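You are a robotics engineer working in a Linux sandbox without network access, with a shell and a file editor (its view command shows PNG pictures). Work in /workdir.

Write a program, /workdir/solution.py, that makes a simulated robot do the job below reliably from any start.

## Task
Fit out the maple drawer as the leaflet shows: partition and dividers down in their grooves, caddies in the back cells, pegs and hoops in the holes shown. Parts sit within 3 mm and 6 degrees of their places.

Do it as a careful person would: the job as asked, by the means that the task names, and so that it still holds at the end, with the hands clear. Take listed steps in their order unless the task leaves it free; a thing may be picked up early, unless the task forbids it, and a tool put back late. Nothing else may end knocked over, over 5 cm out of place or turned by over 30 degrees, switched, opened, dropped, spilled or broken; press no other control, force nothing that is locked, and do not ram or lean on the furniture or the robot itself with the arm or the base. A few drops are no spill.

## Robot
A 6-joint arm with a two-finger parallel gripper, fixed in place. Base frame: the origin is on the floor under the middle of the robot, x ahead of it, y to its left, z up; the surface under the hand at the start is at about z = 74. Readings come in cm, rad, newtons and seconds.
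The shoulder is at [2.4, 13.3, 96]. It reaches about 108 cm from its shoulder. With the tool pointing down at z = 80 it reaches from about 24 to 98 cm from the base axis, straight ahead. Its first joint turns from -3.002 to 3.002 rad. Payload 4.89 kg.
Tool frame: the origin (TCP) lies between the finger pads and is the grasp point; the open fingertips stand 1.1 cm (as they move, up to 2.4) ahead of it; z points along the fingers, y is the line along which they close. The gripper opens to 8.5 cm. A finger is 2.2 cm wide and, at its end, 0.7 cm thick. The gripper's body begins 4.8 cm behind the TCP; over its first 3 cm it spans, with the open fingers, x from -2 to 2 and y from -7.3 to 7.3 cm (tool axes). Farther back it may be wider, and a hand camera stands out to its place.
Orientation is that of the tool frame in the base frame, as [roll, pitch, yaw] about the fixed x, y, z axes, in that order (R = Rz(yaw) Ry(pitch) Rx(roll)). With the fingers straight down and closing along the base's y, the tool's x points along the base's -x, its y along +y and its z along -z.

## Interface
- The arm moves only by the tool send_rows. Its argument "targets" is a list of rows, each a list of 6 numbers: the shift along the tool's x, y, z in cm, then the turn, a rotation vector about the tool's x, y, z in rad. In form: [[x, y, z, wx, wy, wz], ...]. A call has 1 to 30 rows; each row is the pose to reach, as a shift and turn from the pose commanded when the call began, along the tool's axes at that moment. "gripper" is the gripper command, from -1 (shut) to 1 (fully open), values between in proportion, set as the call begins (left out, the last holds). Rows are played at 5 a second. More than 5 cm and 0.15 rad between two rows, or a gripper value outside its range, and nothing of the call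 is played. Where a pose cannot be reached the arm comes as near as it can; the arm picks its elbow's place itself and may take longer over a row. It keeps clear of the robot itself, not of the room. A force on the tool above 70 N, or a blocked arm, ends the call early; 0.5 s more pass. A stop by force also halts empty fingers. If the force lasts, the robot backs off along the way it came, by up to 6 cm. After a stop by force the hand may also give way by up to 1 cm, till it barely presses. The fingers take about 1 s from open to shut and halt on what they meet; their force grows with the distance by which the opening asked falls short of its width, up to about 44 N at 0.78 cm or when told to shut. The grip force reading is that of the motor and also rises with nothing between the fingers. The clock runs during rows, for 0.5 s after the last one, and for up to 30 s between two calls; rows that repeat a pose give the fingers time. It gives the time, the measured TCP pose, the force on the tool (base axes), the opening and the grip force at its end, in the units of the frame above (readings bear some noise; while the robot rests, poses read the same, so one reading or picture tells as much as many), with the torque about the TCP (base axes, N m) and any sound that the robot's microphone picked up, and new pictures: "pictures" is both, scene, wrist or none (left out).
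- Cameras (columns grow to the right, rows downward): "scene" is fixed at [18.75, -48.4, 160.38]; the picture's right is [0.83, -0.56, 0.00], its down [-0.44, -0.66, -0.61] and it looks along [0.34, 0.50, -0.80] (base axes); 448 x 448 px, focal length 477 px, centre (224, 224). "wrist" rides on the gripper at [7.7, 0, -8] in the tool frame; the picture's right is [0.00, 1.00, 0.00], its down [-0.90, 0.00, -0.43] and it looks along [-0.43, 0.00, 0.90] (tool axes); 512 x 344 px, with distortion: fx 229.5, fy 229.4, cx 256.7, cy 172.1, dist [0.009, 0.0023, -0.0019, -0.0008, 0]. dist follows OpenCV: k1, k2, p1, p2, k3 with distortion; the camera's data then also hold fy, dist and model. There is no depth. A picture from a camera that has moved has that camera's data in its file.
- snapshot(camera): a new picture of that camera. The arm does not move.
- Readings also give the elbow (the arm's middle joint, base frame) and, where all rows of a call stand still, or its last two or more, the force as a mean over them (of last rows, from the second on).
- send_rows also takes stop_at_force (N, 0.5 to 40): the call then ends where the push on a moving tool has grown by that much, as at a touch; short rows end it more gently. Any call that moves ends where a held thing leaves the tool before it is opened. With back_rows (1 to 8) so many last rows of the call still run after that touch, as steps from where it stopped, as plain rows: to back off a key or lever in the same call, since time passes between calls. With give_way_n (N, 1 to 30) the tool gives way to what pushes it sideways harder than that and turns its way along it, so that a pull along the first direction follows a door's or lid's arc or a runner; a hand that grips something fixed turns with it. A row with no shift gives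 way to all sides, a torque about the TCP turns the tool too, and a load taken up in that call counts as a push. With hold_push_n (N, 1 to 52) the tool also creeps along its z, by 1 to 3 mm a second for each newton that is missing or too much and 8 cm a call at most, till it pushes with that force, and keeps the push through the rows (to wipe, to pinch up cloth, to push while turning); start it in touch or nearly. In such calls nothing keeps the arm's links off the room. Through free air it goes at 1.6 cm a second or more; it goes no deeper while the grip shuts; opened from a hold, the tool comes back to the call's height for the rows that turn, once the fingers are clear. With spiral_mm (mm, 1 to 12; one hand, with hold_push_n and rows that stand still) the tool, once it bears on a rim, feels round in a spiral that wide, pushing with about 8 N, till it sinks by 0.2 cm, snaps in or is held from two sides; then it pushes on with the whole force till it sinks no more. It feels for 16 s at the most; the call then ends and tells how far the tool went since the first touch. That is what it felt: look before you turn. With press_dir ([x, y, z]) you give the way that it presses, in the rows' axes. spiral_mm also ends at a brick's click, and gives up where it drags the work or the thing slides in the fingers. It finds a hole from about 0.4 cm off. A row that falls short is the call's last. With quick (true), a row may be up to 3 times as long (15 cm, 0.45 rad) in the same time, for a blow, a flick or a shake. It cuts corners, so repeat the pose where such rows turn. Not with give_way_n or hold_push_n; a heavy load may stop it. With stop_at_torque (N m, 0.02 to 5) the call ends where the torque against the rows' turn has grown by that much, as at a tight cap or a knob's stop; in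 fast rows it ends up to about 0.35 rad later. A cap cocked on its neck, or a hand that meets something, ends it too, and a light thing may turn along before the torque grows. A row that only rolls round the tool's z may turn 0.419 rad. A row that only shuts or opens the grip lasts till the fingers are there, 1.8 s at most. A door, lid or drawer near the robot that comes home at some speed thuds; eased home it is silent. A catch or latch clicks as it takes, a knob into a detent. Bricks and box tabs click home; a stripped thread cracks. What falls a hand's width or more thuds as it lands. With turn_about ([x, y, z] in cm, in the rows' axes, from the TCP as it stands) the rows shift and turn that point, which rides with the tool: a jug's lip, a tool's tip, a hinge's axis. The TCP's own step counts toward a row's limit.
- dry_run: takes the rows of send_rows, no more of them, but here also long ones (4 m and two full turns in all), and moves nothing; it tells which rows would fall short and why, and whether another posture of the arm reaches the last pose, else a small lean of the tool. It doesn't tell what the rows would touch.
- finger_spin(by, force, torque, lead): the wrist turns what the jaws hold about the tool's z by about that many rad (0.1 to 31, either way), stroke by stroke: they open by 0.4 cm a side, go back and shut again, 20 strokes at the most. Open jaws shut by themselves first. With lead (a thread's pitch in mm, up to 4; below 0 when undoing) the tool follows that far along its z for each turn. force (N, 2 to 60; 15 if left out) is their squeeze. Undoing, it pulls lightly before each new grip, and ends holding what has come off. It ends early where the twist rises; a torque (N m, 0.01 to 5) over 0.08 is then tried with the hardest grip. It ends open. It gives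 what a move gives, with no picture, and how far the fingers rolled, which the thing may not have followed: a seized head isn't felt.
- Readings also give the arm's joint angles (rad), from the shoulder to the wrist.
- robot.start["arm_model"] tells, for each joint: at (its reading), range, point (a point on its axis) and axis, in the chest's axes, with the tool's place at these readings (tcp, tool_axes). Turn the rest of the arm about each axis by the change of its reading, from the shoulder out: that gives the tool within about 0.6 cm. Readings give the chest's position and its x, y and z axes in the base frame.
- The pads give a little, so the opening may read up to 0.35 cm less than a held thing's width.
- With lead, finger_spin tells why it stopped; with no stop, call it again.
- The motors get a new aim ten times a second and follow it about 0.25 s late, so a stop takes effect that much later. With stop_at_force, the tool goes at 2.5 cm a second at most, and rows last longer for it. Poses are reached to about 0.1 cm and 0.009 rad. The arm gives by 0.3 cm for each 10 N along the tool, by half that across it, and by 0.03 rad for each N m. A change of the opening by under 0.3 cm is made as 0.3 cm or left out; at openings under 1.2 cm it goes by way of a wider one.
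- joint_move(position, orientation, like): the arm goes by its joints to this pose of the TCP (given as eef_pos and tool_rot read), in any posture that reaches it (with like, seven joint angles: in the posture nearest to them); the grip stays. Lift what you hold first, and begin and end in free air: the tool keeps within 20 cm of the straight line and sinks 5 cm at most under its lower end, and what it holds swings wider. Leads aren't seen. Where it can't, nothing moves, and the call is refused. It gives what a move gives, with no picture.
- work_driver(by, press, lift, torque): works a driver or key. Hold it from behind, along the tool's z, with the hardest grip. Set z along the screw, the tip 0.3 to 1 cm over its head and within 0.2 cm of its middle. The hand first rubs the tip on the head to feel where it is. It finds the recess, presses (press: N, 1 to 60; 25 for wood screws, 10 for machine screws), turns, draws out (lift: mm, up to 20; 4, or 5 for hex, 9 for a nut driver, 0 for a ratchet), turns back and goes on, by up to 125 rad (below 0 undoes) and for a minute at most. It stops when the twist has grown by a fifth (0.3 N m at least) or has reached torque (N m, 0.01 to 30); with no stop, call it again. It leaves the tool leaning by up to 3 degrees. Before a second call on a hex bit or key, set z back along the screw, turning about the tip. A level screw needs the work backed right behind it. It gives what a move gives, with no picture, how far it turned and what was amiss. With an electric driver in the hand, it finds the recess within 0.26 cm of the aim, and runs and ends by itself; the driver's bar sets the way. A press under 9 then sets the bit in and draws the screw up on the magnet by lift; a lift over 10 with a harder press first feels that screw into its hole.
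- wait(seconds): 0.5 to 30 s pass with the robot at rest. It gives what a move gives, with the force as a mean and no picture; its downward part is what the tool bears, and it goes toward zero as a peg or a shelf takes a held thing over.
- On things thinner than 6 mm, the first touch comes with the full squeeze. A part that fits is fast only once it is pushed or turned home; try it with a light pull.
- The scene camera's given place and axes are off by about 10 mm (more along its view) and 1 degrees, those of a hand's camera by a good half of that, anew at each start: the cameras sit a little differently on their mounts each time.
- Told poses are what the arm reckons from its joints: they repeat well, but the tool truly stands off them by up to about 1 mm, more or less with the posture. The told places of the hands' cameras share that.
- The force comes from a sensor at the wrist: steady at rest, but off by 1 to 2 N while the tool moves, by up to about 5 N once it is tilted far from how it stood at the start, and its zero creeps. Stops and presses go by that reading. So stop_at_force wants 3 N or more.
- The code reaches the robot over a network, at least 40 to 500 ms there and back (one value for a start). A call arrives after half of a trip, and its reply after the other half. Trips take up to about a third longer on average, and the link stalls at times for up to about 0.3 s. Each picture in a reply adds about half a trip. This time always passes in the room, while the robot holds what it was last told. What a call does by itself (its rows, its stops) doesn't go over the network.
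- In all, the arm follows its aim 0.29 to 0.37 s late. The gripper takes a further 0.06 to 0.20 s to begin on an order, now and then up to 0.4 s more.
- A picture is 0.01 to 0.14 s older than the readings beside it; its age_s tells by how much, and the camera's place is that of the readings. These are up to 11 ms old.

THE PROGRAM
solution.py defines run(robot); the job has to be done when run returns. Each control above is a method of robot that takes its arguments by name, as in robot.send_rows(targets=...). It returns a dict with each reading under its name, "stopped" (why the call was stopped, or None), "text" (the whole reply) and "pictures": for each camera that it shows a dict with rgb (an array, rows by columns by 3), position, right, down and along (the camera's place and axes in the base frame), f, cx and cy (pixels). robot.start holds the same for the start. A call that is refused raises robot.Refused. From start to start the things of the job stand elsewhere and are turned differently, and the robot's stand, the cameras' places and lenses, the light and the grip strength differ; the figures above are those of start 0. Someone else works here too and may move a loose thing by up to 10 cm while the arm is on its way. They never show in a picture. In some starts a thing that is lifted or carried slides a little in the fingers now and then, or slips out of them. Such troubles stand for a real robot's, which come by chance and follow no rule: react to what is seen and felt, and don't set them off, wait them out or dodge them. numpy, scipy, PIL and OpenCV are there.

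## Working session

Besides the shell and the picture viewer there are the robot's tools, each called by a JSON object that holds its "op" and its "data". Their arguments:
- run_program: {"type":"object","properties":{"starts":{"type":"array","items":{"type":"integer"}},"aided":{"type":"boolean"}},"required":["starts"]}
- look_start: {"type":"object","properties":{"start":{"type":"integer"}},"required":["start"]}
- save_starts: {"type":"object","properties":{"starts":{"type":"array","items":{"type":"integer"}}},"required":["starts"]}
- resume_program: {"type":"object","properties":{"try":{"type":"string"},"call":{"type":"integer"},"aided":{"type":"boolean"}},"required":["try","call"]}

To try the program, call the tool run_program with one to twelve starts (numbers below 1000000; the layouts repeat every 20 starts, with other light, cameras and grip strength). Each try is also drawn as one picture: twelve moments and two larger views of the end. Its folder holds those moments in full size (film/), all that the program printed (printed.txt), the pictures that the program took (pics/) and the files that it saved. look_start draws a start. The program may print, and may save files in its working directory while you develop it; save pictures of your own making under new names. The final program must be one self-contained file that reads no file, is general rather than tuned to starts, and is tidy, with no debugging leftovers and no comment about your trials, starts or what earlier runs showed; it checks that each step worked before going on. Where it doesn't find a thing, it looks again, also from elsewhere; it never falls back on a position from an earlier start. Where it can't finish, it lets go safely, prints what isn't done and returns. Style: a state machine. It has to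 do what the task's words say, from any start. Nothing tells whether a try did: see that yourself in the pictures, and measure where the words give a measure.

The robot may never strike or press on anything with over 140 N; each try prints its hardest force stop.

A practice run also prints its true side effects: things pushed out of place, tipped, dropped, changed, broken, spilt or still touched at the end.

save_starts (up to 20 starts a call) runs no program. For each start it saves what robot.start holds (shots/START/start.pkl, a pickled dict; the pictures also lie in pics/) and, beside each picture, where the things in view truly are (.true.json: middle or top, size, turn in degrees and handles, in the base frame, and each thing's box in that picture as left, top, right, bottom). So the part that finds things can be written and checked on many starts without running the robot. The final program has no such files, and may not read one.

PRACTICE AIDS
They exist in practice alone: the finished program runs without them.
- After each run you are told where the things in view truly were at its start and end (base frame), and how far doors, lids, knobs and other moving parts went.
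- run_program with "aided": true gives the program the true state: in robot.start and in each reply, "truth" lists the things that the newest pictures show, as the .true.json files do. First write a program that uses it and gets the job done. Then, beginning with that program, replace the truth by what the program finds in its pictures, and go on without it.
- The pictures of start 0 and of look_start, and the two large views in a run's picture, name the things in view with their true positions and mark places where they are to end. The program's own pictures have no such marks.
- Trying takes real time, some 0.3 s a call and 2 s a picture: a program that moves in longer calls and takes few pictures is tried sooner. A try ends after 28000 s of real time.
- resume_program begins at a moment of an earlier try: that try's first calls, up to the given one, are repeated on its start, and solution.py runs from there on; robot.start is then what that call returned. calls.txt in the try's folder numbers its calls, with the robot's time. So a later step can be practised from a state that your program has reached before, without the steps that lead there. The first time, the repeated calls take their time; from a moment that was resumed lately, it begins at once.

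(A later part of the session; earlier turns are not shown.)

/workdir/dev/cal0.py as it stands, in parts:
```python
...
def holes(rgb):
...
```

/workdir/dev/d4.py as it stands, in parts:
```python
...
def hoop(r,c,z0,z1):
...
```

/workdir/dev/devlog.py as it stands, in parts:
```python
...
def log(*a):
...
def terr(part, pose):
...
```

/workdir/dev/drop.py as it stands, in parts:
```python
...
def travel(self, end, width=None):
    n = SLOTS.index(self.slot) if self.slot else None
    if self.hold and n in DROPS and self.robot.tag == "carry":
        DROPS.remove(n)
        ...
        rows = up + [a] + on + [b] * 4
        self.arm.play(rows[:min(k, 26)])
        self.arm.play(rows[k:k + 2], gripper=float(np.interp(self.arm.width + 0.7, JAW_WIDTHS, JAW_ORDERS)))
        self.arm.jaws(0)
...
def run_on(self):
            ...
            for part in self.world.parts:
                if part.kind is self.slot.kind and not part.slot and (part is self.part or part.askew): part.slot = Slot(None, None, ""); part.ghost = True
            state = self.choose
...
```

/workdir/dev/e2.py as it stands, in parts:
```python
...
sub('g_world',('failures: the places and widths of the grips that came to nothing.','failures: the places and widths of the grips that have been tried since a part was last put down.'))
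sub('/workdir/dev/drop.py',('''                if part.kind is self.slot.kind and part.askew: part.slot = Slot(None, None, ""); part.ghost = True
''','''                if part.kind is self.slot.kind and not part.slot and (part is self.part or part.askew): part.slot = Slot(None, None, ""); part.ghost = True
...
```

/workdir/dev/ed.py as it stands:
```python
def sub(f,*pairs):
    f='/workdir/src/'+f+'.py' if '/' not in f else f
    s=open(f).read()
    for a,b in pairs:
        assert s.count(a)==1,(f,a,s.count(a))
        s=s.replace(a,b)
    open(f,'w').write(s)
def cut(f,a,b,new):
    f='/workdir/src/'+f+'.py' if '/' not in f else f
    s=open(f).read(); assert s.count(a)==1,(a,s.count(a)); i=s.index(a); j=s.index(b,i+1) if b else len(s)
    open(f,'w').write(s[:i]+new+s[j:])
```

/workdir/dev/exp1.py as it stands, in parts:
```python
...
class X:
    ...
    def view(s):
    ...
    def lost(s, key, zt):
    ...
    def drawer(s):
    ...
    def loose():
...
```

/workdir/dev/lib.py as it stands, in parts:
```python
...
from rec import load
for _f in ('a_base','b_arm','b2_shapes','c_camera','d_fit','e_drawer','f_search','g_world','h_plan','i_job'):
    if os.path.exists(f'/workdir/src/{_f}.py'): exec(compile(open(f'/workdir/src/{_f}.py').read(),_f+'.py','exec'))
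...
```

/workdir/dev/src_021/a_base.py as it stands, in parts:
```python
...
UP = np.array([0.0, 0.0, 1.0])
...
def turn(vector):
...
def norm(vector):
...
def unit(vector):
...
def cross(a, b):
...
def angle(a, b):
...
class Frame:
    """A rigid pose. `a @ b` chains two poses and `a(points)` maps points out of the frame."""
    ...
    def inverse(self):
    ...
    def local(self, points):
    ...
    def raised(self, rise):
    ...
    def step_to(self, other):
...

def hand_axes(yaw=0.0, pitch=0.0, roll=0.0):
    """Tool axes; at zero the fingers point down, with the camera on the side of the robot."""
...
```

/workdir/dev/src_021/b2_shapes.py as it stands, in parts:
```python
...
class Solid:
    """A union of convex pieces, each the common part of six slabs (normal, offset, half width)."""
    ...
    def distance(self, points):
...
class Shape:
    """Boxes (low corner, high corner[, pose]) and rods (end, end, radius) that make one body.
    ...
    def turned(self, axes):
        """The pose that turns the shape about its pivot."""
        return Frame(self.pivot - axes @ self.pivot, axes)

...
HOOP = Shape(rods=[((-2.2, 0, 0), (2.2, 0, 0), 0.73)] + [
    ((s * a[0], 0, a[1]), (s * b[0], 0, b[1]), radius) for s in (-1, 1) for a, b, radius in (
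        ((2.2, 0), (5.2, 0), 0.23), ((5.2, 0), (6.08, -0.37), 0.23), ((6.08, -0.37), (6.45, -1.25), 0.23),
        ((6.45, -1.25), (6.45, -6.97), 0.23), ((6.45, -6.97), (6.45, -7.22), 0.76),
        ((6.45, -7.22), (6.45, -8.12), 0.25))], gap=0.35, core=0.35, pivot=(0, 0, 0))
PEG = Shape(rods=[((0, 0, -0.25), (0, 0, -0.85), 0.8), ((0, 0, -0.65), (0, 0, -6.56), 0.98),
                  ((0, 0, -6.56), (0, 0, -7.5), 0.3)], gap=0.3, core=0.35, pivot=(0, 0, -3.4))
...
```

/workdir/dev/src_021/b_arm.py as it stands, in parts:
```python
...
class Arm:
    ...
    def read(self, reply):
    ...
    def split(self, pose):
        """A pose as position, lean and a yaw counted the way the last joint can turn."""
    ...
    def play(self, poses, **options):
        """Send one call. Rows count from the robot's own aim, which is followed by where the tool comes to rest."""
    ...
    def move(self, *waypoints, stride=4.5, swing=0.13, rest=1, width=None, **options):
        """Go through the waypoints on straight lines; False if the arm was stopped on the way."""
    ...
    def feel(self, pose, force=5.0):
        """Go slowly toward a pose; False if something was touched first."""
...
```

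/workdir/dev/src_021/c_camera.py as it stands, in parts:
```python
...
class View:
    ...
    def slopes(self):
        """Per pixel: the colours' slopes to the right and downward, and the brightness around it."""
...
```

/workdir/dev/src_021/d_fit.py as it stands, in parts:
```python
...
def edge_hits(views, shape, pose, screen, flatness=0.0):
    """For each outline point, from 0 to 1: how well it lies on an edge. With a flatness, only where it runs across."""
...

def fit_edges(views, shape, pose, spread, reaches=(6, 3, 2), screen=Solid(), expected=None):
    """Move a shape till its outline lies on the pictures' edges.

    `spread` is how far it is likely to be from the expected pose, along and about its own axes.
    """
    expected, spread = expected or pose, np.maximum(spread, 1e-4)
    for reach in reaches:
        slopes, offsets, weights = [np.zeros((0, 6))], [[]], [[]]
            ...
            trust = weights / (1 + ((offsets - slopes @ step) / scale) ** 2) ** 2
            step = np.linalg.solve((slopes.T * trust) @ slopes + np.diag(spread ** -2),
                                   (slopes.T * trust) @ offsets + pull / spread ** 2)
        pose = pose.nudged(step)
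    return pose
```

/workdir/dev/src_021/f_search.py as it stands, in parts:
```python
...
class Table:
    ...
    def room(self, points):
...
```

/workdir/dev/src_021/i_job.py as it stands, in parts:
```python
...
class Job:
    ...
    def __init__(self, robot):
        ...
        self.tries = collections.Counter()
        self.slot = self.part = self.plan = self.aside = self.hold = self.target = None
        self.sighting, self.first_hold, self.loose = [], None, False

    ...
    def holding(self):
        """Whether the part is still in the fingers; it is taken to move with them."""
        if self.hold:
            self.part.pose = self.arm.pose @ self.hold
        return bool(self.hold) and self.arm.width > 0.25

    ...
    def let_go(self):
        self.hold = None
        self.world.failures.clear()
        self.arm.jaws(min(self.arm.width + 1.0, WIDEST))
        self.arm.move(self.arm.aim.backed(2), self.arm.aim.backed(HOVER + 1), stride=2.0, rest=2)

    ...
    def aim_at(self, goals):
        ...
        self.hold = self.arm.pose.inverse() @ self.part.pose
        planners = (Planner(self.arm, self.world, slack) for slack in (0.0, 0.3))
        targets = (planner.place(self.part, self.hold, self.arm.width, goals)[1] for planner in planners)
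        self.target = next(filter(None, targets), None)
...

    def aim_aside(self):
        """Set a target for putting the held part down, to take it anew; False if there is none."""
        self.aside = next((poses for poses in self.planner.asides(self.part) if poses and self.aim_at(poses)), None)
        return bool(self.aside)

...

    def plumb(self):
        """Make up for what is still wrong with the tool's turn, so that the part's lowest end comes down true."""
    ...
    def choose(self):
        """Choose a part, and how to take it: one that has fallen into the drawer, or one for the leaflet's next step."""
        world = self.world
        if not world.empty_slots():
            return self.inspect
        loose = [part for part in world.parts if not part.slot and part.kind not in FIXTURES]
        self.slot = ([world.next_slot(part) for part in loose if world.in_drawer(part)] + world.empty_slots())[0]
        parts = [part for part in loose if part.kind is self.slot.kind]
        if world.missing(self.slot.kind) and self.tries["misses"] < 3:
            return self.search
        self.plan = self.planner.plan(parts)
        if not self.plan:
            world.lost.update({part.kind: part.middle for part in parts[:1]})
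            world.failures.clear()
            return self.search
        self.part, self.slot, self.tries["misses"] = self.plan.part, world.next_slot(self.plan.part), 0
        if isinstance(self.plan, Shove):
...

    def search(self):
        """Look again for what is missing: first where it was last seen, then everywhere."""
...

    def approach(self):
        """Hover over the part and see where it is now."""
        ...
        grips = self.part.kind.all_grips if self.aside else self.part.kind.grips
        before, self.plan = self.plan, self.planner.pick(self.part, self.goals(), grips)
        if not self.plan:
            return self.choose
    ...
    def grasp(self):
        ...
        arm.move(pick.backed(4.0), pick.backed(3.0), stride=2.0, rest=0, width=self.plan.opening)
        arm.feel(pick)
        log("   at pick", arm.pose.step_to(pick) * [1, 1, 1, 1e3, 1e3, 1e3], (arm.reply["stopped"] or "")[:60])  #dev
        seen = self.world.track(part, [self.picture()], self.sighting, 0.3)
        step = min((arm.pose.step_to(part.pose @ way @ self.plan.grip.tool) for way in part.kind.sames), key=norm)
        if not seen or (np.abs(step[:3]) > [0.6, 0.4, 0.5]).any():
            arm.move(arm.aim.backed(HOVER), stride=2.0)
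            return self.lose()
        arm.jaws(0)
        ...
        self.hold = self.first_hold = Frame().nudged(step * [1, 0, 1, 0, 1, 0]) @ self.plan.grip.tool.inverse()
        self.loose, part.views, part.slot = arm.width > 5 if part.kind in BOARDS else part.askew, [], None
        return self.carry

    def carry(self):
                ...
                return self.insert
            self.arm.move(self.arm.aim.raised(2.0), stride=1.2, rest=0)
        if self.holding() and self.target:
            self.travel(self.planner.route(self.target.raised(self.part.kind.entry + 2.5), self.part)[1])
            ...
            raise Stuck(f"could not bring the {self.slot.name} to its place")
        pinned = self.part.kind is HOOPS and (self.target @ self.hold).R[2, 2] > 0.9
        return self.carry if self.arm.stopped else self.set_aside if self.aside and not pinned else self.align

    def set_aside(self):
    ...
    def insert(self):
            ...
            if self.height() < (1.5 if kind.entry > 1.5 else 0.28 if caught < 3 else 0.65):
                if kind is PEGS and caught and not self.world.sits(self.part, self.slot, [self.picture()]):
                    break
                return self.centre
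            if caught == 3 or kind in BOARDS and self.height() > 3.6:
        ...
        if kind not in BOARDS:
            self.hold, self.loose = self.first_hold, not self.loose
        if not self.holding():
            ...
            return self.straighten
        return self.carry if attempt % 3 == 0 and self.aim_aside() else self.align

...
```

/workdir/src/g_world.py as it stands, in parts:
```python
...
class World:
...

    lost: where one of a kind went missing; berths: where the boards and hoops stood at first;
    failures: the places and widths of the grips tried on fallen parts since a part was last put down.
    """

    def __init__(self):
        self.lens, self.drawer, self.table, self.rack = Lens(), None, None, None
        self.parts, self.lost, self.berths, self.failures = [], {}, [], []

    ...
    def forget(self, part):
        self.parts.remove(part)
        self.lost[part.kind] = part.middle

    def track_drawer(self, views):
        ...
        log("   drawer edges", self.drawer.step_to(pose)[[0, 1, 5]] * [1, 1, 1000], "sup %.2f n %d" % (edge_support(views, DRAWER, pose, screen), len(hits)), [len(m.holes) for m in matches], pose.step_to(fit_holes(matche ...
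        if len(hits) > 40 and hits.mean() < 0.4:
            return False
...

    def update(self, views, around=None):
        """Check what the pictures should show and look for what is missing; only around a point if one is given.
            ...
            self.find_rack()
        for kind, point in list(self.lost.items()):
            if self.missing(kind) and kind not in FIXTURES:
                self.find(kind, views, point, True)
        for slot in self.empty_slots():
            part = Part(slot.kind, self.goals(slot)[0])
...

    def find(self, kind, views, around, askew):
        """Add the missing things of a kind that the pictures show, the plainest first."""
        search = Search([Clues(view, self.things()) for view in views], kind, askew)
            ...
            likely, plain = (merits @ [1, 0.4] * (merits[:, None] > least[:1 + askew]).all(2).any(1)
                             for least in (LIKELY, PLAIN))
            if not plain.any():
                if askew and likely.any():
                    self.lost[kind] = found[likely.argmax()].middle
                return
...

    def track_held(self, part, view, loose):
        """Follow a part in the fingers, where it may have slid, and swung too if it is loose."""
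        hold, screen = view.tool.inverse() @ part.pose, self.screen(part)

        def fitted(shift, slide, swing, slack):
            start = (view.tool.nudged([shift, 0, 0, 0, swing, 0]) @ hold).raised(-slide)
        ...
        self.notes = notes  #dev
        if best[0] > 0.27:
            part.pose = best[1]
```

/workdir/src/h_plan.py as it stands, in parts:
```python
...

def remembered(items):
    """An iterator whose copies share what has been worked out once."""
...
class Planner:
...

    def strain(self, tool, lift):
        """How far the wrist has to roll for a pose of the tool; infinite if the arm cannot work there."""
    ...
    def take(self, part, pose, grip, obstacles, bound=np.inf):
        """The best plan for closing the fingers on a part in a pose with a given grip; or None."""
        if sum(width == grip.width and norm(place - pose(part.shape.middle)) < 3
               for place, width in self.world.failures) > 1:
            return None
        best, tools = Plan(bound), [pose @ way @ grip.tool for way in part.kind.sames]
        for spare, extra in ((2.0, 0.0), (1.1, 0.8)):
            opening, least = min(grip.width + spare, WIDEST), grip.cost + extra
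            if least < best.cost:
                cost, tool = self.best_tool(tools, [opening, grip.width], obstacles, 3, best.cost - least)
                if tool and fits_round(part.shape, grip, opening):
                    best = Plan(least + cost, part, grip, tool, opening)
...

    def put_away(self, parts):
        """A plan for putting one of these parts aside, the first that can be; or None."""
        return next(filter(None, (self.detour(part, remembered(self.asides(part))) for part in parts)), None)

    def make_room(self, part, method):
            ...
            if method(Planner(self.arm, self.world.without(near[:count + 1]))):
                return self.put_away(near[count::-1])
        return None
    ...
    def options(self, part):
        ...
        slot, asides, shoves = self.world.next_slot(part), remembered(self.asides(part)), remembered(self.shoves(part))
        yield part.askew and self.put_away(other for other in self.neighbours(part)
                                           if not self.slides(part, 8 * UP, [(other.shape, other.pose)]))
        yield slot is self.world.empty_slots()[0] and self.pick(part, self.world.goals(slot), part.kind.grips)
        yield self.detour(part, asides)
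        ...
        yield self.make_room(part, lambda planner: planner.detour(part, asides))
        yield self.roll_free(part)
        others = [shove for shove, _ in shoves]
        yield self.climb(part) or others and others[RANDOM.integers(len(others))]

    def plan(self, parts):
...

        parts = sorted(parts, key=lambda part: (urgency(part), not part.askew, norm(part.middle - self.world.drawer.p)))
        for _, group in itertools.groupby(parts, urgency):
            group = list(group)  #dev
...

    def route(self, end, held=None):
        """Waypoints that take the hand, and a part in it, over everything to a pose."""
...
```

```bash
cd /workdir/dev; export OMP_NUM_THREADS=1 OPENBLAS_NUM_THREADS=1; cat > e.py <<'E'
from ed import *
sub('d_fit',
('screen=Solid(), expected=None):','screen=Solid(), swivel=np.zeros(6)):'),
('''    `spread` is how far it is likely to be from the expected pose, along and about its own axes.
    """
    expected, spread = expected or pose, np.maximum(spread, 1e-4)
''','''    `spread` is how far it is likely to be from the given pose, along and about its own axes.
    `swivel` is a further shift and turn in one that it may well have made.
    """
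    expected, stiffness = pose, np.linalg.inv(np.diag(np.maximum(spread, 1e-4) ** 2) + np.outer(swivel, swivel))
'''),
('''            step = np.linalg.solve((slopes.T * trust) @ slopes + np.diag(spread ** -2),
                                   (slopes.T * trust) @ offsets + pull / spread ** 2)
''','''            weighted = slopes.T * trust
            step = np.linalg.solve(weighted @ slopes + stiffness, weighted @ offsets + stiffness @ pull)
'''))
sub('a_base',
('''def hand_axes(''','''def hinged(point, vector):
    """The pose that turns things about a point."""
    return Frame(point - turn(vector) @ point, turn(vector))


def hand_axes('''))
sub('g_world',
('''    def track_held(self, part, view, loose):''','''    def track_swivel(self, part, view):
        """Follow a hoop that may have turned about the wire or the sleeve that the fingers hold."""
        pads, screen = part.pose.local(view.tool(2 * Z)), self.screen(part)
        line, axis, _ = min(HOOP.rods, key=lambda rod: norm(rod[0] - pads).min())
        swivel, spread = 0.05 * np.r_[cross(line[0], axis), axis], [0.1] * 3 + [0.01] * 3
        poses = {sag: fit_edges([view], HOOP, part.pose @ hinged(line[0], sag * axis), spread, (5, 3, 2), screen, swivel)
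                 for sag in np.arange(-20, 21) * 0.06}
        merits = {sag: (edge_hits([view], HOOP, pose, screen) - 0.25).sum() - 8 * abs(sag) for sag, pose in poses.items()}
        self.notes = merits, poses  #dev
        log("   swivel", part.pose.step_to(poses[max(merits, key=merits.get)])[3:], "%.0f %.0f" % (max(merits.values()), merits[0]))  #dev
        part.pose = poses[max(merits, key=merits.get)]

    def track_held(self, part, view, loose):'''))
E
python e.py; cat > q3.py <<'E'
from vw import *
import re,lib,time
lib.LOG=open('/dev/null','w')
CASES=[('021_start146',(810,884,1103,439,566,1010)),('021_start143',(610,698,424)),('021_start148',(937,609,439)),('021_start147',(576,612)),('021_start149',(502,)),('020_start137',(932,)),('020_start139',(717,)),('020_start138',(530,)),('020_start140',(614,))]
ims=[]
for run,ts in CASES:
    L=open(f'/workdir/runs/{run}/log.txt').read().split('\n'); Vs,D=views(run)
    for t in ts:
        i=next(k for k,l in enumerate(L) if re.match(r' *%d\.\d grasp'%t,l)); pl=next(l for l in L[i::-1] if 'plan cost' in l)
        gp=np.array(re.search(r'grip \[([^]]*)\]',pl).group(1).split(),float)
        al=[v for v in Vs if v.t>t and v.tag=='align'][:2]
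        v=al[0]; yaw=D.yaw+np.pi/2 if v.tool.p[1]>D.p[1]-14 else np.pi/2
        best=None
        for g in HOOPS.all_grips:
            if norm(g.tool.p-gp)<0.02:
                pose=v.tool@g.tool.inverse(); s=pose.R[2,2]+abs(np.cos(pose.yaw-yaw))
                if best is None or s>best[0]: best=s,g
        for v in al:
            part=Part(HOOPS,v.tool@best[1].tool.inverse()); W=World(); W.drawer=D; p0=part.pose
            T=v.truth; T=T['things'] if isinstance(T,dict) else T
            tr=min([x for x in T if 'hoop' in x['name']],key=lambda x:norm(x['centre']-part.middle))
            t0=time.time(); W.track_swivel(part,v); m,P=W.notes; dt=time.time()-t0; p1=part.pose
            o=sorted(m,key=m.get)[::-1]; sec=next(s for s in o if norm(P[s].step_to(p1)[3:])>0.1)
            W.track_held(part,v,True)
            print(run[-3:],t,gp,'turn',p0.step_to(p1)[3:],'m %.0f zero %.0f second %.0f(%.2f)'%(m[o[0]],m[0],m[sec],sec),'err0',p0(HOOP.middle)-tr['centre'],'err',p1(HOOP.middle)-tr['centre'],part.middle-tr['centre'],'yaw %.1f %.1f'%(np.degrees(p1.yaw)%180,np.degrees(part.pose.yaw)%180),tr['yaw']%180,tr.get('tilt'),'%.1fs'%dt,flush=True)
    views.cache_clear()
E
python q3.py
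```

```text
146 810 [ 6.45 -1.76 -1.05] turn [ 0.01 -0.01 -0.06] m 40 zero 20 second 3(-0.12) err0 [-0.1  -0.02 -0.02] err [ 0.27 -0.12 -0.12] [ 0.29 -0.11 -0.15] yaw 86.0 86.0 87.0 5 0.4s
146 810 [ 6.45 -1.76 -1.05] turn [0.   0.   0.84] m -7 zero -12 second -9(-0.96) err0 [ 0.05 -0.02 -1.09] err [-4.77 -2.14 -1.05] [-4.77 -2.14 -1.05] yaw 137.7 137.7 90.0 92 0.3s
146 884 [ 0.   -0.52  1.69] turn [-0.61  0.   -0.  ] m 28 zero 4 second 26(-0.48) err0 [ 2.14 -0.   -0.61] err [ 0.07  0.02 -0.  ] [ 0.08  0.02 -0.04] yaw 89.3 89.1 90.0 35 0.3s
146 884 [ 0.   -0.52  1.69] turn [-0.62 -0.    0.02] m 42 zero 9 second 21(0.30) err0 [ 2.09 -0.06 -0.62] err [-0.1   0.    0.05] [-0.11  0.01  0.03] yaw 90.3 90.6 90.0 35 0.3s
146 1103 [ 6.45 -1.95 -0.89] turn [ 0.01  0.   -0.71] m 41 zero -16 second -4(0.42) err0 [-4.26  1.57  0.2 ] err [-0.08  0.05  0.13] [-0.04  0.06  0.09] yaw 49.0 49.1 50.0 1 0.4s
146 1103 [ 6.45 -1.95 -0.89] turn [ 0.01  0.01 -0.71] m 35 zero -8 second -4(0.12) err0 [-4.26  1.56  0.24] err [-0.11 -0.02  0.15] [-0.03  0.02  0.04] yaw 48.9 48.9 50.0 1 0.4s
146 439 [0.   0.   1.02] turn [ 0.   -0.   -0.01] m 38 zero 38 second 17(0.30) err0 [-0.04 -0.02  0.05] err [-0.06  0.01 -0.02] [-0.06  0.02 -0.07] yaw 88.9 88.9 90.0 0 0.4s
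146 439 [0.   0.   1.02] turn [ 0.01 -0.   -0.01] m 31 zero 31 second 8(-0.18) err0 [ 0.01 -0.06  0.06] err [-0.01 -0.05  0.01] [-0.01 -0.04 -0.05] yaw 89.8 89.8 90.0 0 0.4s
146 566 [ 0.   -0.58  0.85] turn [-0.03 -0.01 -0.01] m 32 zero 4 second 16(0.12) err0 [-0.04  0.09  0.13] err [-0.18 -0.08  0.13] [-0.14 -0.07  0.06] yaw 88.8 88.5 88.0 2 0.3s
146 566 [ 0.   -0.58  0.85] turn [-0.04 -0.    0.02] m 11 zero 11 second 7(0.36) err0 [-0.18  0.11  0.14] err [-0.36  0.08  0.17] [-0.36  0.08  0.17] yaw 91.0 91.0 88.0 3 0.4s
146 1010 [0.3  0.91 0.35] turn [-0.01  0.    0.  ] m 43 zero 43 second 30(-1.08) err0 [-0.18  0.05  0.07] err [-0.08 -0.08  0.02] [-0.1  -0.09  0.02] yaw 89.8 90.2 90.0 1 0.3s
146 1010 [0.3  0.91 0.35] turn [-0.02 -0.    0.  ] m 51 zero 51 second 33(-0.12) err0 [-0.15  0.08  0.05] err [-0.04 -0.05 -0.07] [-0.06 -0.06 -0.07] yaw 89.0 89.4 89.0 1 0.4s
143 610 [-6.45  1.95 -0.89] turn [ 0.   -0.01 -0.48] m 34 zero 1 second 1(0.00) err0 [-3.1   0.6   0.13] err [-0.23 -0.12  0.01] [-0.18 -0.07 -0.03] yaw 62.6 62.6 63.0 1 0.3s
143 610 [-6.45  1.95 -0.89] turn [-0.02  0.   -0.29] m 14 zero -27 second -7(-0.72) err0 [-2.9   0.26 -0.59] err [-0.96  0.01 -0.63] [-0.92  0.03 -0.62] yaw 73.8 74.2 72.0 16 0.3s
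143 698 [0.   0.   1.77] turn [0.04 0.01 0.01] m 43 zero 32 second 17(0.30) err0 [0.2  0.03 0.1 ] err [-0.05  0.06  0.13] [-0.05  0.08  0.04] yaw 90.8 90.9 90.0 2 0.3s
143 698 [0.   0.   1.77] turn [ 0.05 -0.   -0.  ] m 33 zero 33 second 17(-0.12) err0 [0.16 0.05 0.13] err [0.03 0.03 0.08] [ 0.03  0.04 -0.  ] yaw 89.5 89.5 89.0 2 0.3s
143 424 [0.   0.   1.02] turn [0.01 0.   0.  ] m 36 zero 36 second 15(-0.12) err0 [-0.01 -0.01 -0.07] err [-0.09  0.01 -0.11] [-0.09  0.1  -0.21] yaw 90.6 90.6 90.0 0 0.4s
143 424 [0.   0.   1.02] turn [ 0.02  0.   -0.  ] m 33 zero 33 second 11(-0.18) err0 [ 0.02 -0.03 -0.08] err [ 0.03  0.02 -0.1 ] [ 0.03  0.04 -0.16] yaw 90.1 90.0 90.0 1 0.3s
148 937 [ 6.45  2.25 -1.31] turn [-0.01 -0.02  0.06] m 51 zero 18 second 0(0.06) err0 [-0.38 -0.03  0.12] err [-0.01 -0.02  0.08] [-0.   -0.02  0.08] yaw 93.3 93.3 93.0 0 0.4s
148 937 [ 6.45  2.25 -1.31] turn [-0.01  0.    0.06] m 60 zero 10 second -7(0.96) err0 [-0.36 -0.02  0.22] err [-0.01  0.07  0.13] [-0.02  0.13  0.18] yaw 92.9 93.1 92.0 1 0.3s
148 609 [-0.52 -0.5   1.62] turn [-0.63 -0.01 -0.  ] m 49 zero 1 second 28(0.24) err0 [-2.26 -0.07 -0.84] err [-0.09 -0.05 -0.11] [-0.09 -0.05 -0.1 ] yaw 90.5 90.6 91.0 36 0.4s
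148 609 [-0.52 -0.5   1.62] turn [-0.63 -0.01 -0.  ] m 41 zero 9 second 9(0.00) err0 [-2.22 -0.03 -0.78] err [-0.08 -0.04 -0.07] [-0.08 -0.04 -0.07] yaw 90.1 90.2 90.0 36 0.4s
148 439 [-0.3   0.91  0.35] turn [ 0.02 -0.   -0.  ] m 57 zero 57 second 34(-1.14) err0 [ 0.09 -0.   -0.  ] err [ 0.01  0.13 -0.  ] [-0.01  0.15  0.  ] yaw 89.9 89.5 91.0 1 0.4s
148 439 [-0.3   0.91  0.35] turn [ 0.02 -0.   -0.  ] m 50 zero 50 second 28(-1.02) err0 [ 0.1  -0.07  0.05] err [0.04 0.02 0.02] [0.02 0.04 0.03] yaw 89.5 89.1 90.0 0 0.4s
147 576 [ 6.45 -1.09 -1.3 ] turn [-0. -0.  0.] m 18 zero 18 second 1(0.12) err0 [-0.03 -0.01 -0.06] err [-0.   -0.09 -0.16] [ 0.01  0.12 -0.38] yaw 90.3 90.4 90.0 0 0.3s
147 576 [ 6.45 -1.09 -1.3 ] turn [-0.01 -0.   -0.01] m 29 zero 29 second 5(0.12) err0 [-0.03  0.02 -0.08] err [ 0.01 -0.04 -0.1 ] [-0.02 -0.05 -0.09] yaw 89.2 89.4 89.0 0 0.3s
147 612 [ 6.45 -1.76 -1.05] turn [ 0.01 -0.01 -0.06] m 22 zero 9 second 4(-0.12) err0 [-0.3   0.    0.21] err [ 0.05 -0.03  0.13] [-0.06 -0.01  0.04] yaw 86.7 86.9 89.0 1 0.4s
147 612 [ 6.45 -1.76 -1.05] turn [ 0.   -0.   -0.04] m 36 zero 15 second -1(0.36) err0 [-0.27 -0.05  0.28] err [ 0.03 -0.06  0.25] [ 0.04 -0.04  0.2 ] yaw 87.8 87.8 89.0 1 0.4s
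149 502 [ 6.45 -1.09 -1.3 ] turn [-0.01  0.    0.  ] m 39 zero 39 second 3(0.12) err0 [-0.06  0.06 -0.19] err [-0.11  0.06 -0.21] [-0.12  0.07 -0.22] yaw 89.9 89.9 89.0 0 0.5s
149 502 [ 6.45 -1.09 -1.3 ] turn [-0.01 -0.    0.01] m 37 zero 37 second -1(-0.60) err0 [-0.03  0.11 -0.09] err [-0.12  0.07 -0.11] [-0.13  0.08 -0.12] yaw 89.5 89.6 89.0 1 0.3s
137 932 [-6.45  1.09 -1.3 ] turn [-0.    0.   -0.01] m 32 zero 32 second 5(0.12) err0 [-0.02 -0.01  0.04] err [-0.01 -0.08 -0.02] [-0.01 -0.07 -0.04] yaw 88.7 88.7 89.0 0 0.3s
137 932 [-6.45  1.09 -1.3 ] turn [-0.    0.   -0.02] m 31 zero 31 second 6(0.12) err0 [0.15 0.01 0.04] err [ 0.29 -0.05 -0.02] [ 0.3  -0.04 -0.04] yaw 88.4 88.4 89.0 5 0.3sTraceback (most recent call last):
  File "/workdir/dev/q3.py", line 19, in <module>
    part=Part(HOOPS,v.tool@best[1].tool.inverse()); W=World(); W.drawer=D; p0=part.pose
                           ~~~~^^^
TypeError: 'NoneType' object is not subscriptable
```

```bash
cd /workdir/dev; export OMP_NUM_THREADS=1 OPENBLAS_NUM_THREADS=1; cat > e.py <<'E'
from ed import *
sub('b2_shapes',('''        return Frame(self.pivot - axes @ self.pivot, axes)''','''        return Frame(self.pivot - axes @ self.pivot, axes)'''),
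('''PEG = Shape(rods''','''HOOP_PINS = np.array([(-6.45, 0, -8.12), (6.45, 0, -8.12)])
PEG = Shape(rods'''))
cut('g_world','    def track_swivel(self, part, view):','    def track_held(','''    def track_swivel(self, part, view):
        """Follow a hoop that may have turned about the wire or the sleeve that the fingers hold."""
        pads, screen = part.pose.local(view.tool(2 * Z)), self.screen(part)
        line, axis, _ = min(HOOP.rods, key=lambda rod: norm(rod[0] - pads).min())
        swivel, spread = 0.05 * np.r_[cross(line[0], axis), axis], [0.1] * 3 + [0.01] * 3

        def fitted(sag):
            pose = fit_edges([view], HOOP, part.pose @ hinged(line[0], sag * axis), spread, (5, 3, 2), screen, swivel)
            return (edge_hits([view], HOOP, pose, screen) - 0.25).sum() - 8 * abs(sag), pose

        merit, pose = max(map(fitted, np.arange(-20, 21) * 0.06), key=lambda fit: fit[0])
        log("   swivel", part.pose.step_to(pose)[3:], "%.0f" % merit, "err", terr(part, pose))  #dev
        if merit > 5:
            part.pose = pose

''')
sub('g_world',
('''        hold, screen = view.tool.inverse() @ part.pose, self.screen(part)

        def fitted(shift''','''        if loose and part.kind is HOOPS:
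            self.track_swivel(part, view)
        hold, screen = view.tool.inverse() @ part.pose, self.screen(part)

        def fitted(shift'''),
('''        if best[0] > 0.27:
            part.pose = best[1]
''','''        if best[0] > 0.27:
            part.pose = best[1]
        return best[0] > 0.27
'''),
('''        """Follow a part in the fingers, where it may have slid, and swung too if it is loose."""''',
 '''        """Follow a part in the fingers, where it may have slid, and swung too if it is loose; False if not seen."""'''),
('''    lost: where one of a kind went missing; berths: where the boards and hoops stood at first;
    failures: the places and widths of the grips tried on fallen parts since a part was last put down.
''','''    lost: places where missing things may be, the latest last; berths: where the boards and hoops stood at first.
    Since a part was last put down, failures: the places and widths of the grips tried on fallen parts;
    blocked: the poses that the tool did not get to for something in its way.
'''),
('''        self.parts, self.lost, self.berths, self.failures = [], {}, [], []''','''        self.parts, self.lost, self.berths, self.failures, self.blocked = [], [], [], [], []'''),
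('''        self.lost[part.kind] = part.middle
''','''        self.suspect(part.middle)

    def suspect(self, point):
        self.lost = [other for other in self.lost if norm((other - point)[:2]) > 8] + [point]
'''),
('''        if len(hits) > 40 and hits.mean() < 0.4:''','''        if len(hits) > 40 and hits.mean() < (0.4 if by_holes or len(views) == 1 else 0.62):'''),
('''    def update(self, views, around=None):''','''    def update(self, views, around=None, lenient=False):'''),
('''        for kind, point in list(self.lost.items()):
            if self.missing(kind) and kind not in FIXTURES:
                self.find(kind, views, point, True)
''','''        for point, kind in itertools.product(self.lost[-2:] if around is None else [around], STOCK):
            if self.missing(kind) and kind not in FIXTURES and self.lost:
                self.find(kind, views, point, True, lenient)
'''),
('''    def find(self, kind, views, around, askew):
        """Add the missing things of a kind that the pictures show, the plainest first."""''','''    def find(self, kind, views, around, askew, lenient=False):
        """Add the missing things of a kind that the pictures show, the plainest first; if lenient, likely ones too."""'''),
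('''for least in (LIKELY, PLAIN))''','''for least in (LIKELY, LIKELY if lenient else PLAIN))'''),
('''                    self.lost[kind] = found[likely.argmax()].middle''','''                    self.suspect(found[likely.argmax()].middle)'''),
)
sub('h_plan',
('''        if sum(width == grip.width and norm(place - pose(part.shape.middle)) < 3
               for place, width in self.world.failures) > 1:
            return None
        best, tools = Plan(bound), [pose @ way @ grip.tool for way in part.kind.sames]
''','''        best, tools = Plan(bound), [pose @ way @ grip.tool for way in part.kind.sames]
        tools = [tool for tool in tools if not any(alike(tool, other) for other in self.world.blocked)]
        if not tools or sum(width == grip.width and norm(place - pose(part.shape.middle)) < 3
                            for place, width in self.world.failures) > 2:
            return None
'''),
('''def remembered(items):''','''def alike(tool, other):
    """Whether two poses of the tool put the fingers in about the same places."""
    return norm(tool.p - other.p) < 1.2 and np.abs(np.diag(tool.R.T @ other.R)).min() > 0.98


def remembered(items):'''),
('''    def put_away(self, parts):
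        """A plan for putting one of these parts aside, the first that can be; or None."""
        return next(filter(None, (self.detour(part, remembered(self.asides(part))) for part in parts)), None)
''','''    def put_away(self, others, part):
        """A plan for putting one of the others aside, the first that can be, well clear of a part; or None."""
        near = Obstacles([(part.shape, part.pose)], -np.inf)

        def asides(other):
            return ([pose for pose in poses if near.gap(other.shape, pose) > 5] for poses in self.asides(other))

        return next(filter(None, (self.detour(other, remembered(asides(other))) for other in others)), None)
'''),
('''self.put_away(near[count::-1])''','''self.put_away(near[count::-1], part)'''),
('''        yield part.askew and self.put_away(other for other in self.neighbours(part)
                                           if not self.slides(part, 8 * UP, [(other.shape, other.pose)]))
''','''        above = (other for other in self.neighbours(part) if not self.slides(part, 8 * UP, [(other.shape, other.pose)]))
        yield part.askew and self.put_away(above, part)
'''),
('''        yield self.roll_free(part)
''','''        yield self.roll_free(part)
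        yield self.bolder().detour(part, asides)
'''),
('''    def strain(self, tool, lift):''','''    def bolder(self):
        return Planner(self.arm, self.world, 0.3)

    def strain(self, tool, lift):'''),
('''        parts = sorted(parts, key=lambda part: (urgency(part), not part.askew, norm(part.middle - self.world.drawer.p)))
''','''        def distance(part):
            return norm(part.middle - self.world.drawer(self.world.next_slot(part).pose.p))

        parts = sorted(parts, key=lambda part: (urgency(part), not part.askew, distance(part)))
'''),
('''    def route(self, end, held=None):''','''    def uprighting(self, hoop):
        """Tool poses that stand a held hoop up about its feet, so that its free leg cannot sag; if there is room."""
        axis, obstacles = hoop.pose.R[:, 2], Obstacles(self.world.things(hoop))
        poses = [hinged(hoop.pose(HOOP.foot), swing * unit(cross(axis, UP))).raised(0.8) @ self.arm.aim
                 for swing in np.linspace(0, angle(axis, UP), 16)]
        return poses * all(self.strain(pose, 0) + self.crowding(pose, [WIRE], obstacles) < np.inf for pose in poses)

    def route(self, end, held=None):'''),
)
sub('i_job',
('''        self.slot = self.part = self.plan = self.aside = self.hold = self.target = None
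''','''        self.slot = self.part = self.plan = self.aside = self.hold = self.target = self.stirred = None
'''),
('''        self.hold = None
        self.world.failures.clear()
        self.arm.jaws''','''        self.hold, self.world.failures, self.world.blocked = None, [], []
        self.arm.jaws'''),
('''        if self.hold:
            back =''','''        if self.hold:
            self.world.suspect(self.plan.pick.p)
            back ='''),
('''        planners = (Planner(self.arm, self.world, slack) for slack in (0.0, 0.3))
''','''        planners = self.planner, self.planner.bolder()
'''),
('''    def aim_aside(self):
        """Set a target for putting the held part down, to take it anew; False if there is none."""
        self.aside = next((poses for poses in self.planner.asides(self.part) if poses and self.aim_at(poses)), None)
''','''    def aim_aside(self, berth=True):
        """Set a target for putting the held part down, to take it anew; False if there is none."""
        asides = itertools.islice(self.planner.asides(self.part), 0 if berth else 1, None)
        self.aside = next((poses for poses in asides if poses and self.aim_at(poses)), None)
'''),
('''    def plumb(self):''','''    def pinned(self):
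        """Whether the held part is a hoop that is to be stood in holes."""
        return self.part.kind is HOOPS and (self.target @ self.hold).R[2, 2] > 0.9

    def pins_in(self, margin):
        """Whether a picture shows the held peg or hoop in its holes."""
        part, view = self.part, self.picture()
        if part.kind is PEGS:
            return self.world.sits(part, self.slot, [view])
        goal, seen = nearest(self.goals(), part.pose), self.world.track_held(part, view, True)
        log("   pins", seen, *(part.pose(HOOP_PINS) - goal(HOOP_PINS)))  #dev
        return seen and norm(part.pose(HOOP_PINS) - goal(HOOP_PINS)).max() < margin

    def plumb(self):'''),
('''        world = self.world
        if not world.empty_slots():
''','''        world = self.world
        if self.stirred is not None:
            return self.review
        if not world.empty_slots():
'''),
('''        if world.missing(self.slot.kind) and self.tries["misses"] < 3:
            return self.search
''','''        if not any(world.missing(slot.kind) for slot in world.empty_slots()):
            world.lost = []
        elif self.tries["misses"] < 4:
            return self.search
'''),
('''            world.lost.update({part.kind: part.middle for part in parts[:1]})
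            world.failures.clear()
            return self.search
''','''            world.lost, world.failures, world.blocked = world.lost or [part.middle for part in parts], [], []
            return self.search
'''),
('''        before, self.plan = self.plan, self.planner.pick(self.part, self.goals(), grips)
''','''        plans = (planner.pick(self.part, self.goals(), grips) for planner in (self.planner, self.planner.bolder()))
        before, self.plan = self.plan, next(filter(None, plans), None)
'''),
('''        arm.feel(pick)
''','''        reached = arm.feel(pick)
'''),
('''        if not seen or (np.abs(step[:3]) > [0.6, 0.4, 0.5]).any():
''','''        if not seen or (np.abs(step[:3]) > [0.6, 0.4, 0.5]).any():
            self.world.blocked += [] if reached else [pick]
'''),
('''        self.loose, part.views, part.slot = arm.width > 5 if part.kind in BOARDS else part.askew, [], None
''','''        self.loose = arm.width > 5 if part.kind in BOARDS else part.askew or arm.width < 1
        self.stirred = part.middle if part.askew and self.planner.neighbours(part) else None
        part.views, part.slot = [], None
'''),
('''            self.arm.move(self.arm.aim.raised(2.0), stride=1.2, rest=0)
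''','''            if self.pinned() and self.arm.width < 1 and 0.8 > self.part.pose.R[2, 2] > -0.3:
                self.arm.move(*self.planner.uprighting(self.part), rest=0)
                log("   stood up", self.holding(), self.part.pose.R[2], self.arm.stopped)  #dev
            self.arm.move(self.arm.aim.raised(2.0), stride=1.2, rest=0)
'''),
('''        pinned = self.part.kind is HOOPS and (self.target @ self.hold).R[2, 2] > 0.9
        return self.carry if self.arm.stopped else self.set_aside if self.aside and not pinned else self.align
''','''        return self.carry if self.arm.stopped else self.set_aside if self.aside and not self.pinned() else self.align
'''),
('''                if kind is PEGS and caught and not self.world.sits(self.part, self.slot, [self.picture()]):
                    break
''','''                doubtful = kind is PEGS and caught or kind is HOOPS and (caught or self.loose)
                if doubtful and not self.pins_in(0.45 + 0.08 * attempt):
                    break
'''),
('''self.first_hold, not self.loose''','''self.first_hold, kind is HOOPS or not self.loose'''),
('''attempt % 3 == 0 and self.aim_aside() else''','''attempt % 3 == 0 and self.aim_aside(not self.aside) else'''),
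)
cut('i_job','    def search(self):','    def approach(self):','''    def review(self):
        """Look at where a fallen part was taken from, since that may have upset its neighbours."""
        point, self.stirred = self.stirred, None
        self.world.update(self.look_around(point, 13, 29), point)
        return self.choose

    def search(self):
        """Look again for what is missing: where it may be, there from closer, all over the table, in the drawer."""
        attempt = self.count(f"find a {self.slot.name} that can be taken", 16)
        world, (rounds, step) = self.world, divmod(self.tries["misses"], 4)
        if step == 2 or not world.lost:
            world.update(self.look_over_table(1 + attempt % 2))
        else:
            point = world.drawer([0, 9, 0]) if step == 3 else world.lost[-1 - rounds % len(world.lost)]
            world.update(self.look_around(point, *((9, 24, 5) if step == 1 else (13, 29))), point, rounds > 0)
        self.tries["misses"] += 1
        return self.choose

''')
sub('/workdir/dev/drop.py',
('''        self.arm.play(rows[:min(k, 26)])
''','''        k = min(k, 26)
        self.arm.play(rows[:k])
'''),
('''self.robot.tag == "carry":''','''self.robot.tag == "carry" and self.arm.width > 1 * (self.part.kind is HOOPS):'''),
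('''part.slot = Slot(None, None, ""); part.ghost = True''','''part.slot = Slot(part.kind, Frame([0, 0, -500]), ""); part.ghost = True'''))
E
python e.py; grep -n "\.lost" ../src/*.py *.py | grep -v "^e.py" | cut -c1-150; cat rp.py; sed -n 1,30p sim.py
```

```text
../src/g_world.py:223:        self.parts, self.lost, self.berths, self.failures, self.blocked = [], [], [], [], []
../src/g_world.py:268:        self.lost = [other for other in self.lost if norm((other - point)[:2]) > 8] + [point]
../src/g_world.py:350:        for point, kind in itertools.product(self.lost[-2:] if around is None else [around], STOCK):
../src/g_world.py:351:            if self.missing(kind) and kind not in FIXTURES and self.lost:
../src/i_job.py:186:            world.lost = []
../src/i_job.py:191:            world.lost, world.failures, world.blocked = world.lost or [part.middle for part in parts], [], []
../src/i_job.py:226:        if step == 2 or not world.lost:
../src/i_job.py:229:            point = world.drawer([0, 9, 0]) if step == 3 else world.lost[-1 - rounds % len(world.lost)]
e2.py:12: ('self.parts, self.lost, self.berths = [], {}, []','self.parts, self.lost, self.berths, self.failures = [], {}, [], []'),
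e2.py:145:            world.lost.update({part.kind: part.middle for part in parts[:1]})
e2.py:151:            world.lost.update({part.kind: part.middle for part in parts[:1]})
exp1.py:46:        if not s.held(key, "lift"): return s.lost(key, zt)
exp1.py:53:            if not s.held(key, "stop"): return s.lost(key, zt)
exp1.py:55:        if not s.held(key, "hover"): return s.lost(key, zt)
from sim import *
lib.LOG=open('/dev/null','w')
def state(run,n,p,R_):
    W,P=wrld(run); W.berths+=[(HOOP,q.pose@Frame(HOOP.foot)) for q in W.parts if q.kind is HOOPS]; fill(W,n); slot=SLOTS[n]
    part=min([q for q in W.parts if q.kind is slot.kind and not q.slot],key=lambda q:norm(q.middle-W.drawer.p))
    part.pose=part.kind.squared(Frame(p,R_)); part.views=[1]; P.arm.aim=Frame(part.middle+22*UP,hand_axes(0.5))
    return W,P,part,slot
def lean(t): return '%.2f'%angle(t.R[:,2],-UP)
def where(W,part): return '%s %s'%(W.drawer.local(part.middle).round(1),part.pose.R[2].round(1))
def recover(W,P,main,slot,steps=14):
    out=[]; seen=0
    for step in range(steps):
        if W.seated(main.pose,W.next_slot(main)): return True,out+['seated']
        first=W.empty_slots()[0]
        k=main.kind if W.in_drawer(main) else first.kind; parts=[q for q in W.parts if q.kind is k and not q.slot]
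        pl=P.plan(parts)
        if not pl: return False,out+['NONE']
        part=pl.part; tag='' if part is main else '<%s>'%nm(part); sl=W.next_slot(part); seen+=part is main
        if isinstance(pl,Shove):
            w=(pl.end.p-pl.start.p)*[1,1,0]; w=w-1.2*unit(w)*(not pl.drags); w=w/2 if part.kind is PEGS and pl.drags else w
            for k in range(6): part.pose=fall(W,part,part.pose.shifted(w/6+0.05*UP),T=0.3)
            part.pose=part.kind.squared(part.pose); out.append('shove%s %s'%(w[:2].round(),where(W,part)))
        else:
            aside=pl.aside; hold=pl.grip.tool.inverse()
            c_,e=P.place(part,hold,pl.grip.width,aside or W.goals(sl)); part.pose=e@hold; P.arm.aim=e; part.slot=None if aside else sl; part.views=[]
            (part is main or aside) and out.append(tag+'%s w%.1f c%.1f %s>%s'%('aside' if aside else 'direct',pl.grip.width,pl.cost,lean(pl.pick),lean(e))+(' '+where(W,part) if aside else ''))
            if not aside and part is main: return True,out
            part.pose=part.kind.squared(part.pose)
        if seen>5: break
    return False,out+['LOOP']
if __name__=='__main__':
    S=pickle.load(open('cache/drops%s.pkl'%sys.argv[1],'rb')); sel=sys.argv[2]
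    idx=eval(sel,dict(S=S,range=range,len=len))
    for i in idx:
        W,P,part,slot=state(*S[i]); t=time.time(); w0=where(W,part); ok,out=recover(W,P,part,slot)
        print('ok ' if ok else 'BAD',i,S[i][0][-3:],S[i][1],nm(part),w0,'|',' | '.join(out),'t%.0f'%(time.time()-t),flush=True)
from w import *
def points_of(shape):
    P=[shape.skin,shape.edges[0]]
    for line,axis,r in shape.rods:
        a,b=across(axis); P+=[line+r*(a*np.cos(t)+b*np.sin(t)) for t in np.arange(8)*np.pi/4]
    P=np.concatenate(P); return P[scattered(P,min(len(P),500))]
PTS={}
def fall(W,part,pose,v=(0,0,0),w=(0,0,0),mu=0.5,T=1.2):
    sh=part.shape
    if sh not in PTS:
        c=sh.middle+sh.size*np.random.default_rng(0).uniform(-.5,.5,(40000,3)); c=c[sh.solid.distance(c)<0]; com=c.mean(0); d=c-com
        PTS[sh]=(points_of(sh)-com,com,np.eye(3)*(d**2).sum(1).mean()-d.T@d/len(d))
    P,com,I=PTS[sh]; Ii=np.linalg.inv(I); x=pose(com); Rm=pose.R.copy(); v=np.array(v,float); w=np.array(w,float)
    S=solid_of(W.things(part)); S=S+Solid([[[0,0,1,64,10]]*6]); dt=4e-4; still=0
    for it in range(int(T/dt)):
        r=P@Rm.T
        if it%10==0:
            N=S.near(x,norm(sh.size)/2+2); g=N.gaps(r+x); lim=0.15+10*dt*(norm(v)+8*norm(w))
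            pi,qi=np.nonzero(g<lim); sl=N.slabs[pi].astype(float)
        F=np.array([0,0,-981.]); M=np.zeros(3)
        if len(pi):
            rr=r[qi]; h=np.einsum('nij,nj->ni',sl[...,:3],rr+x)-sl[...,3]; e=np.abs(h)-sl[...,4]; k=e.argmax(1); a=np.arange(len(k)); d=-e[a,k]; m=d>0
            if m.any():
                n=(sl[a,k,:3]*np.sign(h[a,k])[:,None])[m]; rr=rr[m]; d=d[m]; u=v+np.cross(w,rr); un=(u*n).sum(1); ut=u-un[:,None]*n
                fn=np.maximum(3e5*d-350*un,0)/max(1,len(d)/2); s=norm(ut)
                f=fn[:,None]*n-ut*np.minimum(mu*fn/(s+1e-6),600/len(d))[:,None]
                F+=f.sum(0); M=np.cross(rr,f).sum(0); w*=1-3*dt
        v+=F*dt; w+=Rm@Ii@Rm.T@(M-np.cross(w,Rm@I@Rm.T@w))*dt; x=x+v*dt; Rm=turn(w*dt)@Rm
        still=still+1 if norm(v)+5*norm(w)<2.5 else 0
        if still>150: break
```

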